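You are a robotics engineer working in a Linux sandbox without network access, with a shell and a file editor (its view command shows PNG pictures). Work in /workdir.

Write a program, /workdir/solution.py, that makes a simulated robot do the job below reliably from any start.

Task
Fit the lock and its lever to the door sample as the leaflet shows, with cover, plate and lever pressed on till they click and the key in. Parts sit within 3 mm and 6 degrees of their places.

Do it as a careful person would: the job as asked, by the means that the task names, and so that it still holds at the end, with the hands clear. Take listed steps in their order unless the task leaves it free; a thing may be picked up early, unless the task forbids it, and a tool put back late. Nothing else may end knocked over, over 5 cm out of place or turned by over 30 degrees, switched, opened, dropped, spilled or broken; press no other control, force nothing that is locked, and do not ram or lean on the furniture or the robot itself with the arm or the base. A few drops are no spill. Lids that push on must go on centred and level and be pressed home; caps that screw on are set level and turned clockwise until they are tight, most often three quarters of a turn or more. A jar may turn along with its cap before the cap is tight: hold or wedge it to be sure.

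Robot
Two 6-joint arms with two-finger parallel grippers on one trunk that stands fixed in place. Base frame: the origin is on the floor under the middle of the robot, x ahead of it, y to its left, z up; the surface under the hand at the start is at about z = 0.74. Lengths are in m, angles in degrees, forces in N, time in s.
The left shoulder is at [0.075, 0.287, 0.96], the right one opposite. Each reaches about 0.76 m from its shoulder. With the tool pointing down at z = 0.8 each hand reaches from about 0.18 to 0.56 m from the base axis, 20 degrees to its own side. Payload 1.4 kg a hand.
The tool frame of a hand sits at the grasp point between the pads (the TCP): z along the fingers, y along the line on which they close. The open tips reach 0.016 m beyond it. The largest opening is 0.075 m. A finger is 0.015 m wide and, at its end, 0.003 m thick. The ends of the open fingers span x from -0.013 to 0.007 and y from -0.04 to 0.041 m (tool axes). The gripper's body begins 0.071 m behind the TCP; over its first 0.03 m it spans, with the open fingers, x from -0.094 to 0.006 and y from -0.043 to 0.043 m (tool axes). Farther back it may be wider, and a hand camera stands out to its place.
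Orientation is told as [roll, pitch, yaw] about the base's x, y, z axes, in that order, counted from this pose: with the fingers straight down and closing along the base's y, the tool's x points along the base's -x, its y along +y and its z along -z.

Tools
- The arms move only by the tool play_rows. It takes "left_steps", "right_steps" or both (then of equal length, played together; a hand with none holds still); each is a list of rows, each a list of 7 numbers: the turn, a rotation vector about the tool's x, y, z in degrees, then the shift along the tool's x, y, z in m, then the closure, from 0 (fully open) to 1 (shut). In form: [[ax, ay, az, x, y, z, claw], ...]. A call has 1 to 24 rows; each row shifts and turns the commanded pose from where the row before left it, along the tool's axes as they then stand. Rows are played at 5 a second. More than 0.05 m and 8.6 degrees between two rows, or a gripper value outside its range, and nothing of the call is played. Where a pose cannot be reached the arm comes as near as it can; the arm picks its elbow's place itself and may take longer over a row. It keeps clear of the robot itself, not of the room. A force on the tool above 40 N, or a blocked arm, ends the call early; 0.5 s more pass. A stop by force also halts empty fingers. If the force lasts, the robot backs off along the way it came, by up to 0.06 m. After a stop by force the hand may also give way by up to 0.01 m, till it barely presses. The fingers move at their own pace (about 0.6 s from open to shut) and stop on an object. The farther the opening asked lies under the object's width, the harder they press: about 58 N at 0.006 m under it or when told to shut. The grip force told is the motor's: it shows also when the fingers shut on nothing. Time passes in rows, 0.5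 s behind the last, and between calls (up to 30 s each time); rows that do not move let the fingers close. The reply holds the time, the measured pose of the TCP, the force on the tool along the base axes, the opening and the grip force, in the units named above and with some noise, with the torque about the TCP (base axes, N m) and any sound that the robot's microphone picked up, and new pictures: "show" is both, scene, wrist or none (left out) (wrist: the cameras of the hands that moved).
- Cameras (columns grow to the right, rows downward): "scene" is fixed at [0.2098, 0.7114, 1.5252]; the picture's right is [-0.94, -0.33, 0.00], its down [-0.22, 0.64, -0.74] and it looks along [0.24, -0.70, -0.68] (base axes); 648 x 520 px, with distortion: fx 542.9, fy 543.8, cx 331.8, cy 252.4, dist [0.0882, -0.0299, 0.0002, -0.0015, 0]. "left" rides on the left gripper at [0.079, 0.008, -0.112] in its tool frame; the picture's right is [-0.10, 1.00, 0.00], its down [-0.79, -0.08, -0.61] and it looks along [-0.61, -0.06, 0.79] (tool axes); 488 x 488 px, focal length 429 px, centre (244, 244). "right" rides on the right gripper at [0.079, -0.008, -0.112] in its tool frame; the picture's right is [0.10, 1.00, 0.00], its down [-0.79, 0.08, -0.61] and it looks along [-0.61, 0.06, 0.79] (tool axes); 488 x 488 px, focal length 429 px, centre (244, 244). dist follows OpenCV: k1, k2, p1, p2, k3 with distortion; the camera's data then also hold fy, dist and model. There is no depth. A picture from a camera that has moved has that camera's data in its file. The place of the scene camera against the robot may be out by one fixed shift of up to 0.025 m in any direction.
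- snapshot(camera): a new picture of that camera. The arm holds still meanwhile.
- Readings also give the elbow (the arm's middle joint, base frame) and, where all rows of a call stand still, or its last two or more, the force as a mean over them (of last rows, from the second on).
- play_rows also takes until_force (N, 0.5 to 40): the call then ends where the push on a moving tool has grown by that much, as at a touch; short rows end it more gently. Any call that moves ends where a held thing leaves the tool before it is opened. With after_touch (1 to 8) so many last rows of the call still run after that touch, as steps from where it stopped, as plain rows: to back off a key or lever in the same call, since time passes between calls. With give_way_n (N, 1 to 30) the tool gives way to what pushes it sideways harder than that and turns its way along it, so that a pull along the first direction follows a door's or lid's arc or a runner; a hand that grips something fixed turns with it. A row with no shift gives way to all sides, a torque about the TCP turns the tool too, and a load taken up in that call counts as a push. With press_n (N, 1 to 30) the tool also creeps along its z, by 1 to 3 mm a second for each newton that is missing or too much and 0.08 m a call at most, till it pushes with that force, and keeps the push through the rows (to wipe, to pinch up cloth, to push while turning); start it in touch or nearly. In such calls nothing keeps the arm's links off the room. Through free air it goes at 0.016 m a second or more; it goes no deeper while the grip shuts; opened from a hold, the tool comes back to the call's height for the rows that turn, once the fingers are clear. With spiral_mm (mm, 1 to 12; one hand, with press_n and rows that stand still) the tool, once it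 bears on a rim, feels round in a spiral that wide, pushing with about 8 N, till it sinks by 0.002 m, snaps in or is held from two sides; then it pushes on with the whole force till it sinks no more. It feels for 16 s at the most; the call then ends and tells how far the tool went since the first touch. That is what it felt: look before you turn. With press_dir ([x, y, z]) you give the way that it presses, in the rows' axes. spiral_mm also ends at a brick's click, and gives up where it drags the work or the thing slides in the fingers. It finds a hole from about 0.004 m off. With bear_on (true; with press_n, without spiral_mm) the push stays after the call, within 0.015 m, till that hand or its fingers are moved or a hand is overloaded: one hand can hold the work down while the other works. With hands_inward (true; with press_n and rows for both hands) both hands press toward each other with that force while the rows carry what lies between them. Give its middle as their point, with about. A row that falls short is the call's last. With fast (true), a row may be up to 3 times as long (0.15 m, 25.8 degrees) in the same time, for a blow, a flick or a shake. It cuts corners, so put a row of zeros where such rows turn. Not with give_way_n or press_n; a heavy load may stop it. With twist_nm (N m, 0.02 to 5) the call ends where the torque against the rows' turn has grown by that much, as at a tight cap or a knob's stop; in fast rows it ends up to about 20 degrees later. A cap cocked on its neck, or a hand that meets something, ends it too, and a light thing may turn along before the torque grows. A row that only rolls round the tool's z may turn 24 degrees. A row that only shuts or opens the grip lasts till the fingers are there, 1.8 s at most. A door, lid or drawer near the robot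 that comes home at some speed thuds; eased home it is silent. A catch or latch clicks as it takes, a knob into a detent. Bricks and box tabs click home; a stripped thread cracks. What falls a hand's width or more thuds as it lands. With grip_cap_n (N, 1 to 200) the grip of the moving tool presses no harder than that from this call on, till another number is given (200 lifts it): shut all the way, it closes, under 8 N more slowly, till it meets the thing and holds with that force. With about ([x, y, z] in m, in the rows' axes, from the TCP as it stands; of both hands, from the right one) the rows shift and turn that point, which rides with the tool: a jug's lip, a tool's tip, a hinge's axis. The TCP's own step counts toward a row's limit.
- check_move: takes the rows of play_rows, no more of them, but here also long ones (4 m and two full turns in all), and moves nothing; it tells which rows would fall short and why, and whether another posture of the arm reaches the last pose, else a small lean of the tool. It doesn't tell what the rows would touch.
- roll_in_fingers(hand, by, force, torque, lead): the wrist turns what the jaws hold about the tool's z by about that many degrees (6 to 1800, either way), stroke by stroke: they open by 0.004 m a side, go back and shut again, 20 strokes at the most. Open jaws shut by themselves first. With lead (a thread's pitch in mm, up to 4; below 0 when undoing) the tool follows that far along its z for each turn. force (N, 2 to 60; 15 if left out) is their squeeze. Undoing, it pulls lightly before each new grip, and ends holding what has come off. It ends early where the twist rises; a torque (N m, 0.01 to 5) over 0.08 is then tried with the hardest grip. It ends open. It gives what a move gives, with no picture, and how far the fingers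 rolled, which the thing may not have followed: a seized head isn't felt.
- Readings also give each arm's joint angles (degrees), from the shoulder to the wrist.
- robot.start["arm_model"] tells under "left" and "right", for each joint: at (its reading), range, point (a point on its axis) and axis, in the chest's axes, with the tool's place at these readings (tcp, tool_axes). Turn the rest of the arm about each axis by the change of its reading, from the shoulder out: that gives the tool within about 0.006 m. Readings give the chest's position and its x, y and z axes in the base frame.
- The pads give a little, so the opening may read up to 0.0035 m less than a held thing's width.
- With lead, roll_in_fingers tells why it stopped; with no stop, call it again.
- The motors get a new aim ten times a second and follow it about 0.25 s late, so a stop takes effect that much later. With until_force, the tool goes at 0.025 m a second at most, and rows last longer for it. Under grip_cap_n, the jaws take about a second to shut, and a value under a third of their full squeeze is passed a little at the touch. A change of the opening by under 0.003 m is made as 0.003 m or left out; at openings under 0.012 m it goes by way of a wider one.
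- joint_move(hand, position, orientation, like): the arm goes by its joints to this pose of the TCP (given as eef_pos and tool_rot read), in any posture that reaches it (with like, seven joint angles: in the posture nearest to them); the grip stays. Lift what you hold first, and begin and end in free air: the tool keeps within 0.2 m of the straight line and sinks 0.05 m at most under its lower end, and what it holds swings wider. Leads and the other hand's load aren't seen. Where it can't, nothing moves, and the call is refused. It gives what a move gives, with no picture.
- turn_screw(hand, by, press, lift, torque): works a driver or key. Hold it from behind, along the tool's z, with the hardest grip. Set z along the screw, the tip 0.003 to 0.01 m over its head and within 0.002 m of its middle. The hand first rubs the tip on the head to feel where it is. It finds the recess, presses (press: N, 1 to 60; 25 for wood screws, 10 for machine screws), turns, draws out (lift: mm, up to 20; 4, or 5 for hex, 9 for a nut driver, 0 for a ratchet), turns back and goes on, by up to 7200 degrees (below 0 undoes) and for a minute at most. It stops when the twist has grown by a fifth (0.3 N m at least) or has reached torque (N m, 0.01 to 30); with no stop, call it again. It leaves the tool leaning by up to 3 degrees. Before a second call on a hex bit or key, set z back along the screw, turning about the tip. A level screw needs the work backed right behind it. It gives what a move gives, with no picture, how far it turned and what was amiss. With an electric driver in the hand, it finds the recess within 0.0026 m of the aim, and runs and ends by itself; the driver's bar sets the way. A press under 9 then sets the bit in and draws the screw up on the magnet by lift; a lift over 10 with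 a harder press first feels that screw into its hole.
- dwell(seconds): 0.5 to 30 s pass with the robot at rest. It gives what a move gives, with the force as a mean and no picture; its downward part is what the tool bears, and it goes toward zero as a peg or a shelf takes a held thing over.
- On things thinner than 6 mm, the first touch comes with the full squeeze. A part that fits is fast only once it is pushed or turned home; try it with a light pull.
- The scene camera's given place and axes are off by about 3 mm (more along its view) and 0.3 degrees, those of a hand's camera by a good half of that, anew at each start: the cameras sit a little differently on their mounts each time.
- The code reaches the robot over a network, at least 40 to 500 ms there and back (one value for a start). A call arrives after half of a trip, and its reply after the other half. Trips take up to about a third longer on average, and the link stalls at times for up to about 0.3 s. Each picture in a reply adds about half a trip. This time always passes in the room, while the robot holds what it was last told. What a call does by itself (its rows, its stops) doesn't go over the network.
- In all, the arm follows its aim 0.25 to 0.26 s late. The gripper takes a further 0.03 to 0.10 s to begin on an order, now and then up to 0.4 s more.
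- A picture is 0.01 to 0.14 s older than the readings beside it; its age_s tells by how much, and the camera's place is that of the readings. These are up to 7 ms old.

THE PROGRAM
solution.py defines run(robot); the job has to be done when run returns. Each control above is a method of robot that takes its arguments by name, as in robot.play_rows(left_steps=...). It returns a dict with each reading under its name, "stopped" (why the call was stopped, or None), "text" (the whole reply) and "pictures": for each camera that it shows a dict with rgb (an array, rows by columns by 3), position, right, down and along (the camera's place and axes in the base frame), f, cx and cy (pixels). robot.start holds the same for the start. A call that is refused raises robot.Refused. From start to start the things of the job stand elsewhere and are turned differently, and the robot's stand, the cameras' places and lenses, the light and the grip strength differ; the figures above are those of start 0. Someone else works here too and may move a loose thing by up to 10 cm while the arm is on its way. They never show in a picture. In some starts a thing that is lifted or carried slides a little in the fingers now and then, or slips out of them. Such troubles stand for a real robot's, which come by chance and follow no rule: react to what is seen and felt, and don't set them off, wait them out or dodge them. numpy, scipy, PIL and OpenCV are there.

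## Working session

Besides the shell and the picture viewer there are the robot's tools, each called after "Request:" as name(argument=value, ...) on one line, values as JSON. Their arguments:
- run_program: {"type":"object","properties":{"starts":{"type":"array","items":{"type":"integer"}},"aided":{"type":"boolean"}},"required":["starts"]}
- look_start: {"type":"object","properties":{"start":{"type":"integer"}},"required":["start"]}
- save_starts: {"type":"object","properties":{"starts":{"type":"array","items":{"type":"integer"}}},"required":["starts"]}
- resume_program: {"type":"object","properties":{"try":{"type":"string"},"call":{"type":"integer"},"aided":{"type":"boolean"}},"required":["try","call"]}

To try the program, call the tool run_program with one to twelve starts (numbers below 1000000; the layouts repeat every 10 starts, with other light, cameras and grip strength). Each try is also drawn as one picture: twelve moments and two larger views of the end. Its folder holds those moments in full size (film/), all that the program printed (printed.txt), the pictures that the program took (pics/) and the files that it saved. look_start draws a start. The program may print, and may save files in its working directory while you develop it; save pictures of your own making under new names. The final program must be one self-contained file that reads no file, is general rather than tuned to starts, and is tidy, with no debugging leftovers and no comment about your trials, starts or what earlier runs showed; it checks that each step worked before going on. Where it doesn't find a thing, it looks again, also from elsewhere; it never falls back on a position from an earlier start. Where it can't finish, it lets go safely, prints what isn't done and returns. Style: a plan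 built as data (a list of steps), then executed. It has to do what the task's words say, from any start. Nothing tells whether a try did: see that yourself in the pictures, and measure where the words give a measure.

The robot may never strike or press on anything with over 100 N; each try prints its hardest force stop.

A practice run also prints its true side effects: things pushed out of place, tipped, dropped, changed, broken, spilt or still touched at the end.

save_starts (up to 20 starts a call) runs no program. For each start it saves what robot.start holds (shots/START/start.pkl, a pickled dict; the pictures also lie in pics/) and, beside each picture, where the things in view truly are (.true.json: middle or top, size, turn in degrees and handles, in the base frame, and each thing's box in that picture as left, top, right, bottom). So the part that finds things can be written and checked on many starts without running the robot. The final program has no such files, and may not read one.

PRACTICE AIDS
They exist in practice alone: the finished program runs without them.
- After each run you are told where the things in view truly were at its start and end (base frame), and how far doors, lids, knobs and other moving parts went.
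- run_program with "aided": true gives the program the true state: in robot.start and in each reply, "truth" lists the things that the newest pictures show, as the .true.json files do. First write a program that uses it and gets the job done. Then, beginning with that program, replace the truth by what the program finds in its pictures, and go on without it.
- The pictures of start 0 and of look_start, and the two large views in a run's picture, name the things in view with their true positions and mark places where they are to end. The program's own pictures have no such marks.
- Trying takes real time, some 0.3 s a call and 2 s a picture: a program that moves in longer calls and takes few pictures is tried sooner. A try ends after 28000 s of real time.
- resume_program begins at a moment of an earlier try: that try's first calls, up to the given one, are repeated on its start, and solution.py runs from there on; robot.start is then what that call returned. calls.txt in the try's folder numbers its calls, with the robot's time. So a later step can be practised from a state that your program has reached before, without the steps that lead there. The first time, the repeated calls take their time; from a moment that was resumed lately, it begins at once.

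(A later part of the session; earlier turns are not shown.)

View /workdir/tmp/m.png

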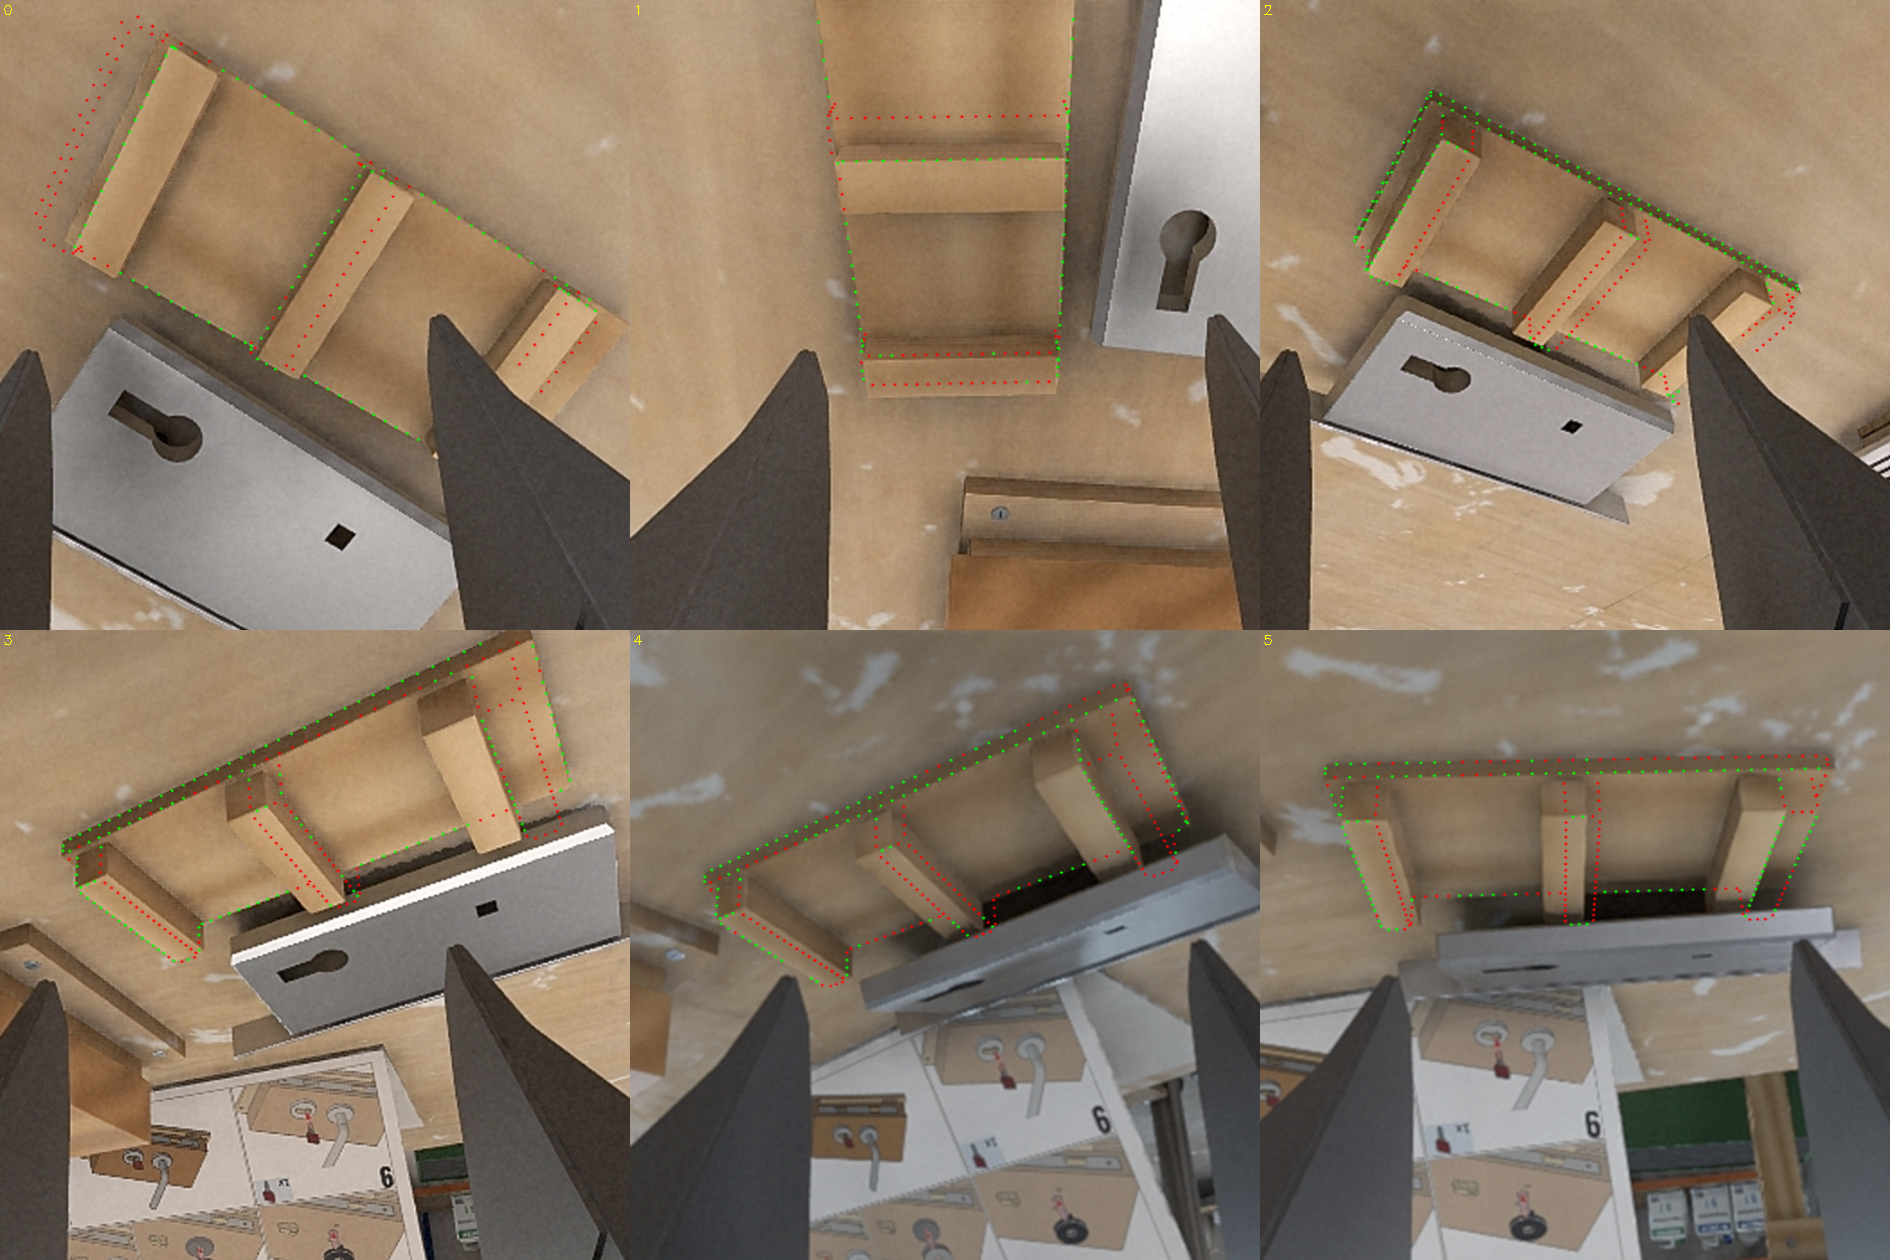

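```bash
cd /workdir && ls && wc -l src/*.py
```

```text
__pycache__
build.py
dev.py
harness.py
head.txt
kin.py
mont.py
pics
plot.py
resume.txt
resume_full.txt
runs
shots
solution.py
src
start0
tmp
    86 src/a_geom.py
   192 src/b_shape.py
   215 src/c_models.py
   225 src/d_vision.py
   203 src/e_belief.py
   127 src/f_eyes.py
   294 src/g_arms.py
    91 src/h_parts.py
   141 src/h_search_fallen.py
   159 src/i_search.py
   130 src/j_plan.py
   381 src/k_job.py
    29 src/z_main.py
  2273 total
```

```bash
cd /workdir && cat src/a_geom.py src/b_shape.py src/c_models.py
```

```text
from copy import copy
from functools import lru_cache
from itertools import combinations, islice, product

import numpy as np
import cv2
from scipy.spatial import ConvexHull
from scipy.spatial.transform import Rotation

MM = 0.001
X, Y, Z = np.eye(3)


# ---------------------------------------------------------------- poses

def unit(v):
    v = np.asarray(v, float)
    return v / np.linalg.norm(v, axis=-1, keepdims=True)


def rot(vector):
    """The rotation matrix of a rotation vector in radians."""
    return cv2.Rodrigues(np.asarray(vector, float))[0]


def turn(axis, degrees):
    return rot(np.asarray(axis, float) * np.radians(degrees))


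def rotvec(matrix):
    return Rotation.from_matrix(matrix[:3, :3]).as_rotvec()


def pose(place=(0, 0, 0), axes=None):
    result = np.eye(4)
    result[:3, 3] = place
    if axes is not None:
        result[:3, :3] = axes
    return result


def flat(x, y, z, yaw):
    return pose((x, y, z), turn(Z, yaw))


def inv(a):
    return pose(-a[:3, :3].T @ a[:3, 3], a[:3, :3].T)


def carry(a, points):
    return np.asarray(points, float) @ a[:3, :3].T + a[:3, 3]


def nudge(six):
    """The pose of a small shift (first three) and turn (last three)."""
    return pose(six[:3], rot(six[3:6]))


def six_of(a):
    return np.r_[a[:3, 3], rotvec(a)]


def yaw_of(a):
    return np.degrees(np.arctan2(a[1, 0] - a[0, 1], a[0, 0] + a[1, 1]))


def tilt_of(a):
    return np.degrees(np.arccos(np.clip(a[2, 2], -1, 1)))


def wrap(degrees, period=360.0):
    return (degrees + period / 2) % period - period / 2


def shifted(a, by):
    return pose(a[:3, 3] + by, a[:3, :3])


def about(point, axes):
    """The pose that turns round a point given in millimetres."""
    return pose((np.eye(3) - axes) @ point * MM, axes)


def apart(a, b):
    """The distance and the angle in degrees between two poses."""
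    return np.linalg.norm(a[:3, 3] - b[:3, 3]), np.degrees(np.linalg.norm(rotvec(inv(a) @ b)))


# ---------------------------------------------------------------- shapes

def spaced(points, count):
    """So many of the points, chosen far from each other."""
    chosen, room = [], np.linalg.norm(points - points.mean(0), axis=1) + 1
    for _ in range(count):
        chosen.append(points[room.argmax()])
        room = np.minimum(room, np.linalg.norm(points - chosen[-1], axis=1))
    return np.array(chosen)


class Shape:
    """A rigid thing as sampled edges, round tubes and convex solids. It is built in millimetres.

    An edge sample holds its place, its direction, the normals of the two faces that meet there,
    a shade (1 where the inner side of a hole's rim is to be the darker one) and its rounding.
    """

    def __init__(self):
        self.edges = np.zeros((0, 14))
        self.rounding, self.hollow = 0.0, False
        self.tubes = np.zeros((0, 7))
        self.solids = []
        self.cloud = np.zeros((0, 3))

    def samples(self, places, directions, first, second, shade=0):
        count = len(places)
        columns = [np.broadcast_to(v, (count, 3)) for v in (np.asarray(places) * MM, directions, first, second)]
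        self.edges = np.vstack([self.edges, np.hstack(columns + [np.tile((shade, self.rounding * MM), (count, 1))])])

    def line(self, a, b, first, second=None, step=3.0, shade=0):
        a, b = np.array(a, float), np.array(b, float)
        count = max(2, int(np.linalg.norm(b - a) / step + 0.37))
        share = (np.arange(count) + 0.75) / (count + 0.5)
        self.samples(a + share[:, None] * (b - a), unit(b - a), first, first if second is None else second, shade)

    def arc(self, centre, radius, face, wall=False, span=(0, 360), step=2.0, shade=0):
        """A circle in a face that looks along x or z."""
        count = max(10, int(np.radians(span[1] - span[0]) * radius / step + 0.37))
        angles = np.radians(span[0] + (np.arange(count)[:, None] + 0.5) / count * (span[1] - span[0]))
        out = np.cos(angles) * np.cross(Y, np.abs(face)) + np.sin(angles) * Y
        self.samples(centre + radius * out, np.cross(face, out), face, out if wall else face, shade)

    def rim(self, points, face, step=3.0, shade=0, closed=True):
        """The rim of a hole or mark in a face, counter-clockwise as seen from outside."""
        for a, b in list(zip(points, points[1:] + points[:1]))[:None if closed else -1]:
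            self.line(a, b, face, step=step, shade=shade)

    def square(self, centre, half, face=Z):
        """The rim of a square hole in a face that looks along z."""
        corners = [np.add(centre, (half * x, half * y, 0)) for x, y in ((-1, -1), (1, -1), (1, 1), (-1, 1))]
        self.rim(corners[::int(face[2])], face, 2, shade=1)

    def keyhole(self, centre, radius, half_width, length, face=Z):
        """The rim of a cylinder's profile: a round end at the centre and a blade toward -y."""
        half = np.arcsin(half_width / radius)
        root = -radius * np.cos(half)
        self.arc(centre, radius, face, span=(np.degrees(half) - 90, 270 - np.degrees(half)), step=1.5, shade=1)
        outline = [(-half_width, root, 0), (-half_width, -length, 0), (half_width, -length, 0), (half_width, root, 0)]
        self.rim([np.add(centre, p) for p in outline[::int(face[2])]], face, 1.5, shade=1, closed=False)

    def solid(self, points):
        points = np.array(points, float) * MM
        hull = ConvexHull(points)
        self.solids.append(hull.equations[np.unique(hull.equations.round(6), axis=0, return_index=True)[1]])
        ends = points[hull.simplices], points[np.roll(hull.simplices, 1, axis=1)]
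        cloud = np.linspace(*ends, 2 + int(np.ptp(points, axis=0).max() / 0.005)).reshape(-1, 3)
        cells = np.unique(np.round(cloud / 0.006).astype(int) @ (1, 1000, 1000000), return_index=True)[1]
        self.cloud = np.vstack([self.cloud, points, cloud[cells]])
        self.low, self.high = self.cloud.min(0), self.cloud.max(0)
        self.middle, self.radius = (self.low + self.high) / 2, np.linalg.norm(self.high - self.low) / 2

    def block(self, low, high):
        self.solid([(x, y, z) for x in (low[0], high[0]) for y in (low[1], high[1]) for z in (low[2], high[2])])

    def box(self, low, high, step=3.0, without=()):
        """A box with its edges, but for those that border on the faces named, as '-z'."""
        ends = np.array([low, high], float)
        for k in range(3):
            i, j = (k + 1) % 3, (k + 2) % 3
            for u in (0, 1):
                for v in (0, 1):
                    if "-+"[u] + "xyz"[i] in without or "-+"[v] + "xyz"[j] in without:
                        continue
                    a, b = ends.copy()
                    a[i] = b[i] = ends[u, i]
                    a[j] = b[j] = ends[v, j]
                    self.line(a, b, np.eye(3)[i] * (2 * u - 1), np.eye(3)[j] * (2 * v - 1), step)
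        self.block(low, high)

    def prism(self, corners, length, step):
        """An open run of corners, counter-clockwise round the vector `length`, drawn out along it."""
        corners, axis = np.array(corners, float), unit(length)
        normals = list(unit(np.cross(np.diff(corners, axis=0), axis)))
        for a, b, normal in zip(corners, corners[1:], normals):
            self.line(a, b, -axis, normal, 1.5)
            self.line(a + length, b + length, axis, normal, 1.5)
        for corner, first, second in zip(corners, normals[:1] + normals, normals + normals[-1:]):
            self.line(corner, corner + length, first, second, step)
        self.solid(np.vstack([corners, corners + length]))

    def rod(self, a, b, radius, step=2.0, outline=True):
        a, b = np.array(a, float), np.array(b, float)
        axis = unit(b - a)
        u = unit(np.cross(axis, Y if abs(axis[1]) < 0.9 else X))
        angles = np.arange(20)[:, None] * np.pi / 10
        ring = radius * (np.cos(angles) * u + np.sin(angles) * np.cross(axis, u))
        self.solid(np.vstack([a + ring, b + ring]))
        if outline:
            self.outline(a, b, radius, step)

    def outline(self, a, b, radius, step):
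        count = max(3, int(np.linalg.norm(b - a) / step + 0.37))
        share = (np.arange(count)[:, None] + 0.75) / (count + 0.5)
        self.tube(a + share * (b - a), np.tile(unit(b - a), (count, 1)), radius)

    def tube(self, middles, axes, radius):
        self.tubes = np.vstack([self.tubes, np.c_[middles * MM, axes, np.full(len(middles), radius * MM)]])

    def disc(self, radius, height, rounding=0.0, step=2.5):
        """A disc that hangs below the origin, with a rounded upper edge."""
        self.rounding = rounding
        self.arc((0, 0, 0), radius, Z, wall=True, step=step)
        self.rounding = 0.0
        self.arc((0, 0, -height), radius, -Z, wall=True, step=step)
        self.rod((0, 0, -height), (0, 0, -rounding), radius)

    def cup(self, radius, height, wall):
        """A disc that is open below."""
        self.disc(radius, height, 1.0)
        self.arc((0, 0, -height), radius - wall, -Z, step=2.5)
        self.hollow = True

    def core(self, count):
        """So many points a little way in from the shape's outlines."""
        places, _, first, second = self.edges[:, :12].reshape(-1, 4, 3).transpose(1, 0, 2)
        points = np.vstack([(places - 0.002 * (first + second))[(first * second).sum(1) < 0.9], self.tubes[:, :3]])
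        return spaced(points, count)

    def unshaded(self):
        """A copy whose holes may look light or dark."""
        other = copy(self)
        other.edges = self.edges * (np.arange(14) != 12)
        return other

    def seen_from(self, eye):
        """Places, directions and shades of the edges and outlines that face the eye."""
        places, directions, first, second = self.edges[:, :12].reshape(-1, 4, 3).transpose(1, 0, 2)
        sight = unit(eye - places)
        a, b = (sight * first).sum(1)[:, None], (sight * second).sum(1)[:, None]
        normals = np.where(a * b < 0, np.abs(b) * first + np.abs(a) * second, first + 0.35 * second)
        sharp = (first * second).sum(1, keepdims=True) > 0.5
        places = places + np.where(sharp, 0, self.edges[:, 13:] * (unit(normals) - first - second))
        parts = [np.c_[places, directions, self.edges[:, 12]][np.maximum(a, b)[:, 0] > 0.03]]
        middles, axes, radii = np.split(self.tubes, (3, 6), axis=1)
        across = np.cross(np.cross(axes, eye - middles), axes)
        ratio = np.minimum(radii / np.linalg.norm(across, axis=1, keepdims=True), 1)
        for side in (-1, 1):
            out = ratio * unit(across) + side * np.sqrt(1 - ratio ** 2) * np.cross(axes, unit(across))
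            parts.append(np.c_[middles + radii * out, axes, 0 * radii][ratio[:, 0] < 0.9])
        return np.vstack(parts)

    def hides(self, points, eye, grow=-0.15 * MM):
        """Which of the points lie behind or in this shape, as seen from the eye."""
        hidden = np.zeros(len(points), bool)
        for planes in self.solids:
            at_point = points @ planes[:, :3].T + planes[:, 3] - grow
            at_eye = planes[:, :3] @ eye + planes[:, 3] - grow
            with np.errstate(divide="ignore", invalid="ignore"):
                share = at_point / (at_point - at_eye)
            enters = np.where((at_point > 0) & (at_eye <= 0), share, 0).max(1)
            leaves = np.where((at_point <= 0) & (at_eye > 0), share, 1).min(1)
            hidden |= ~((at_point > 0) & (at_eye > 0)).any(1) & (enters < leaves)
        return hidden

    def distance(self, points, limit):
        """How far the nearest of the points is from this shape, or the limit if that is less."""
        near = points[((points > self.low - limit) & (points < self.high + limit)).all(1)]
        if not len(near):
            return limit
        return min(limit, *((near @ planes[:, :3].T + planes[:, 3]).max(1).min() for planes in self.solids))


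def gap(first, first_place, second, second_place, limit=0.03):
    """The room between two shapes, up to a limit; below 0 where they overlap."""
    between = inv(first_place) @ second_place
    if np.linalg.norm(carry(between, second.middle) - first.middle) > first.radius + second.radius + limit:
        return limit
    room = first.distance(carry(between, second.cloud), limit)
    return min(room, second.distance(carry(inv(between), first.cloud), limit))


# ---------------------------------------------------------------- the things of the job
# All share the axes of the door sample: x into the door from its edge, y from the keyhole
# toward the spindle, z up.

def door_shape():
    """Origin: the middle of the spindle hole in the upper face."""
    s = Shape()
    s.rounding = 0.8
    s.box((-55.05, -170, -39.8), (95, 110, -0.1), step=6)
    s.arc((0, 0, 0), 7.55, Z, shade=1, step=1.5)
    for x in (-19, 19):
        s.arc((x, 0, 0), 3.4, Z, shade=1, step=1.5)
    s.keyhole((0, -72, 0), 8.9, 5.5, 25.05)
    s.rim([(-55, 88.3, -30.3), (-55, -148.2, -30.3), (-55, -148.2, -9.6), (-55, 88.3, -9.6)], -X, 6)
    return s


def stand_shape():
    """The blocks and the base plate under the door sample, in the door's frame."""
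    s = Shape()
    s.block((-60, -192, -66), (99, 133, -58))
    s.block((-55, -169, -58), (94, 110, -40))
    return s


def rest_shape():
    """The lock's rest, in the frame of the lock that lies on it."""
    s = Shape()
    s.block((-47, -120, -31), (25, 60, -7.3))
    return s


def mortise_shape():
    """The mouth of the empty mortise, in the door's frame."""
    s = Shape()
    s.rim([(-51.8, 53, -12.4), (-51.8, 53, -27.5), (-51.8, -113, -27.5), (-51.8, -113, -12.4)],
          -X, 4, shade=1, closed=False)
    return s


def door_with_mortise():
    s = door_shape()
    s.edges = np.vstack([s.edges, mortise_shape().edges])
    s.solids.pop()
    s.block((-51.8, -169.7, -39.5), (94.7, 109.7, -0.2))
    s.block((-55, -169.7, -9.6), (-51.8, 109.7, -0.2))
    s.block((-55, -169.7, -39.5), (-51.8, 109.7, -30.3))
    return s


def lock_shape():
    """Origin: the middle of the square hole, halfway through the case."""
    s = Shape()
    s.box((-55, -147.5, -9.8), (-52, 87.5, 9.8), step=5)
    s.box((-52, -112.3, -7), (24.7, 52.3, 7), step=4, without=("-x",))
    for face in (Z, -Z):
        s.keyhole(7 * face - 72 * Y, 8.9, 5.4, 24.9, face)
        s.square(7 * face, 4.2, face)
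    s.arc((0, 0, 7), 10.6, Z)
    s.rim([(-55.2, -59, -4.5), (-55.2, -94, -4.5), (-55.2, -94, 4.5), (-55.2, -59, 4.5)], -X, 2.5)
    latch = [(-55, -5.5), (-66, 2.8), (-66, 5.5), (-55, 5.5)]
    s.prism([(x, 10, z) for x, z in latch], 28 * Y, 2.0)
    for y in (73.7, -133.7):
        s.arc((-55.1, y, 0), 2.8, -X, shade=1)
    return s


def holder_shape():
    """Origin: the middle of the upper face."""
    s = Shape()
    s.box((-70, -100, -29.5), (69.5, 99.7, 0), step=5)
    s.keyhole((-40, 25, 0), 9.1, 5.6, 25.2)
    s.block((16, -63.7, 0), (23.4, -56.3, 27))
    return s


def cylinder_shape():
    """Origin: the mouth of the keyway."""
    s = Shape()
    blade = [(-5, -6.9), (-5, -21.5), (-2, -24.5), (2, -24.5), (5, -21.5), (5, -6.9)]
    s.prism([(x, y, -66.6) for x, y in blade], 66.6 * Z, 4)
    for z, face in ((0, Z), (-66.6, -Z)):
        s.arc((0, 0, z), 8.5, face, wall=True, span=(-54, 234), step=1.5)
    s.rod((0, 0, -66.6), (0, 0, 0), 8.5, step=3)
    s.block((-3, -21, -68), (3, 5, -66.6))
    s.rim([(-2.1, -5.3, 0), (2.1, -5.3, 0), (2.1, 5.3, 0), (-2.1, 5.3, 0)], Z, 1.5)
    cam = [(-6.9, -28.8), (-16, -28.8), (-16, -37.6), (-6.9, -37.6)]
    for side in (-1, 1):
        s.rim([(5.05 * side, y, z) for y, z in cam[::side]], side * X, 1.5, shade=1)
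    return s


def spindle_shape():
    """Origin: the middle of the upper end."""
    s = Shape()
    s.box((-4, -4, -90.3), (4, 4, -1.7), step=2.5, without=("-z", "+z"))
    for end, shoulder, face in ((0, -1.7, Z), (-92, -90.3, -Z)):
        for k in range(4):
            out, along = turn(Z, 90 * k)[:, :2].T
            s.line(4 * (out - along) + shoulder * Z, 4 * (out + along) + shoulder * Z, out, unit(out + face), 1.5)
            s.line(2.6 * (out - along) + end * Z, 2.6 * (out + along) + end * Z, face, unit(out + face), 1.5)
    return s


def rose_shape():
    """Origin: the middle of the upper face."""
    s = Shape()
    s.disc(24.9, 7.8)
    s.arc((0, 0, 0), 6.2, Z, step=1.5)
    s.arc((0, 0, -7.8), 7.3, -Z, step=2.5)
    for x in (-19, 19):
        s.rod((x, 0, -17), (x, 0, -7.8), 3, step=1.2)
    return s


def cover_shape():
    """Origin: the middle of the upper face."""
    s = Shape()
    s.cup(27, 8.9, 1.7)
    for z, face in ((0, Z), (-1.2, -Z)):
        s.arc((0, 0, z), 6.3, face, shade=1, step=1.3)
    return s


def plate_shape():
    """Origin: the middle of the upper face."""
    s = Shape()
    s.cup(27, 8.9, 1.7)
    for z, face in ((0, Z), (-1.2, -Z)):
        s.keyhole((0, 8.1, z), 9, 5.5, 25.2, face)
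    return s


def lever_shape():
    """Origin: the mouth of the socket."""
    s = Shape()
    s.arc((0, 0, 0), 9.5, -Z, wall=True, step=1.0)
    s.square((0, 0, 0), 4.2, -Z)
    s.rod((0, 0, 0), (0, 0, 40.4), 9.5)
    angles = np.radians(np.arange(0, 360, 9))[:, None]
    out = np.cos(angles) * X + np.sin(angles) * Y
    s.samples(9.5 * out + 30.3 * Z, np.cross(Z, out), out, out)
    angles = np.radians(np.arange(7.5, 90, 15))[:, None]
    s.tube((10, 0, 40.4) + 10 * (np.sin(angles) * Z - np.cos(angles) * X), np.cos(angles) * Z + np.sin(angles) * X, 9.5)
    s.solid([(x, y, z) for y in (-7, 7) for x, z in ((-5, 40), (5, 40), (10, 45), (10, 55), (0, 49))])
    s.rod((10, 0, 50.4), (122.2, 0, 50.4), 9.5, step=4)
    s.arc((122.2, 0, 50.4), 9.5, X, wall=True, step=1.0)
    return s


def key_shape():
    """Origin: the middle of the head's upper edge."""
    s = Shape()
    corners = np.array(list(product((-0.65, 0.65), (-10.25, 10.25), (-21.6, -2.1))))
    for a, b in combinations(corners, 2):
        if np.count_nonzero(a - b) == 1:
            s.outline(a, b, 2.2, 1.3)
    s.solid((corners[:, None] + 2.2 * unit([v for v in product((-1, 0, 1), repeat=3) if any(v)])).reshape(-1, 3))
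    half = [(1.2, 7, -23.8), (1.2, 7, -30), (1.2, 4.3, -30), (1.2, 4.3, -51.3), (0.5, 1.5, -56)]
    blade = np.array(half + [(x, -y, z) for x, y, z in half[::-1]])
    for a, b in zip(blade, blade[1:]):
        for side in (-1, 1):
            s.line(a * (side, 1, 1), b * (side, 1, 1), side * X, unit(np.cross(X, b - a)), 1.3)
    s.block((-1.2, -7, -30), (1.2, 7, -23.8))
    s.solid(np.vstack([blade[2:8], blade[2:8] * (-1, 1, 1)]))
    return s


def finger_shape(opening, tips=True):
    """The fingers and the gripper's body in the tool frame, with edges near the tips."""
    s = Shape()
    for side in (-1, 1):
        def at(x, out, z):
            return x, side * (opening / MM / 2 + out), z
        s.line(at(7.05, 3.05, 13.2), at(7.05, 6.7, -7.3), X, step=1.5)
        s.line(at(7.3, 7.75, -13.3), at(7.3, 15.7, -32.3), X, step=1.5)
        s.line(at(6, 0.6, 16.1), at(6, 2.0, 16.1), X, step=0.5)
        s.line(at(3, 0, 14.45), at(-2, 0, 14.45), -side * Y, step=1.2)
        s.line(at(-9, 0, 10.2), at(-36.2, 1.2, -21.3), -side * Y, step=3)
        waist = [at(-26, 0, -10), at(7, 0, -10), at(-26, 3, -10), at(7, 7.3, -10)]
        if tips:
            s.solid(waist + [at(7, 0, 16), at(-5, 0, 15), at(7, 2.6, 16), at(-5, 2.6, 15)])
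        s.solid(waist + [at(7, 22, -47), at(7, 24, -66), at(7, 0, -66), at(-76, 0, -66), at(-76, 24, -66)])
        s.solid([at(x, out, z) for out in (0, 24) for x, z in ((-55, -48), (-94, -60), (-94, -72), (-55, -72))])
    s.block((-94, -43, -101), (9, 43, -64))
    return s


@lru_cache(maxsize=64)
def hand_shape(opening, tips=True):
    """The gripper with its camera and wrist, in the tool frame."""
    s = finger_shape(opening, tips)
    s.solid([(x, y, z) for y in (-22, 22) for x, z in ((89, -102), (67, -119), (84, -141), (106, -124))])
    s.rod((-12, 0, -138), (80, 0, -124), 14, outline=False)
    s.rod((-44, 0, -200), (-44, 0, -101), 33, outline=False)
    return s


@lru_cache(maxsize=64)
def forearm_shape():
    """Origin: the wrist's pitch joint; z runs toward the elbow."""
    s = Shape()
    s.rod((0, 0, -35), (0, 0, 250), 40, outline=False)
    return s


@lru_cache(maxsize=1)
def platform_shape():
    """The robot's own platform and post in the base frame, with the margin that the robot keeps."""
    s = Shape()
    s.solid([(x, y, z) for y in (-480, 480) for x, z in ((60, 843), (166, 843), (166, 878), (152, 893), (60, 893))])
    s.block((-80, -50, 900), (20, 50, 1400))
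    return s
```

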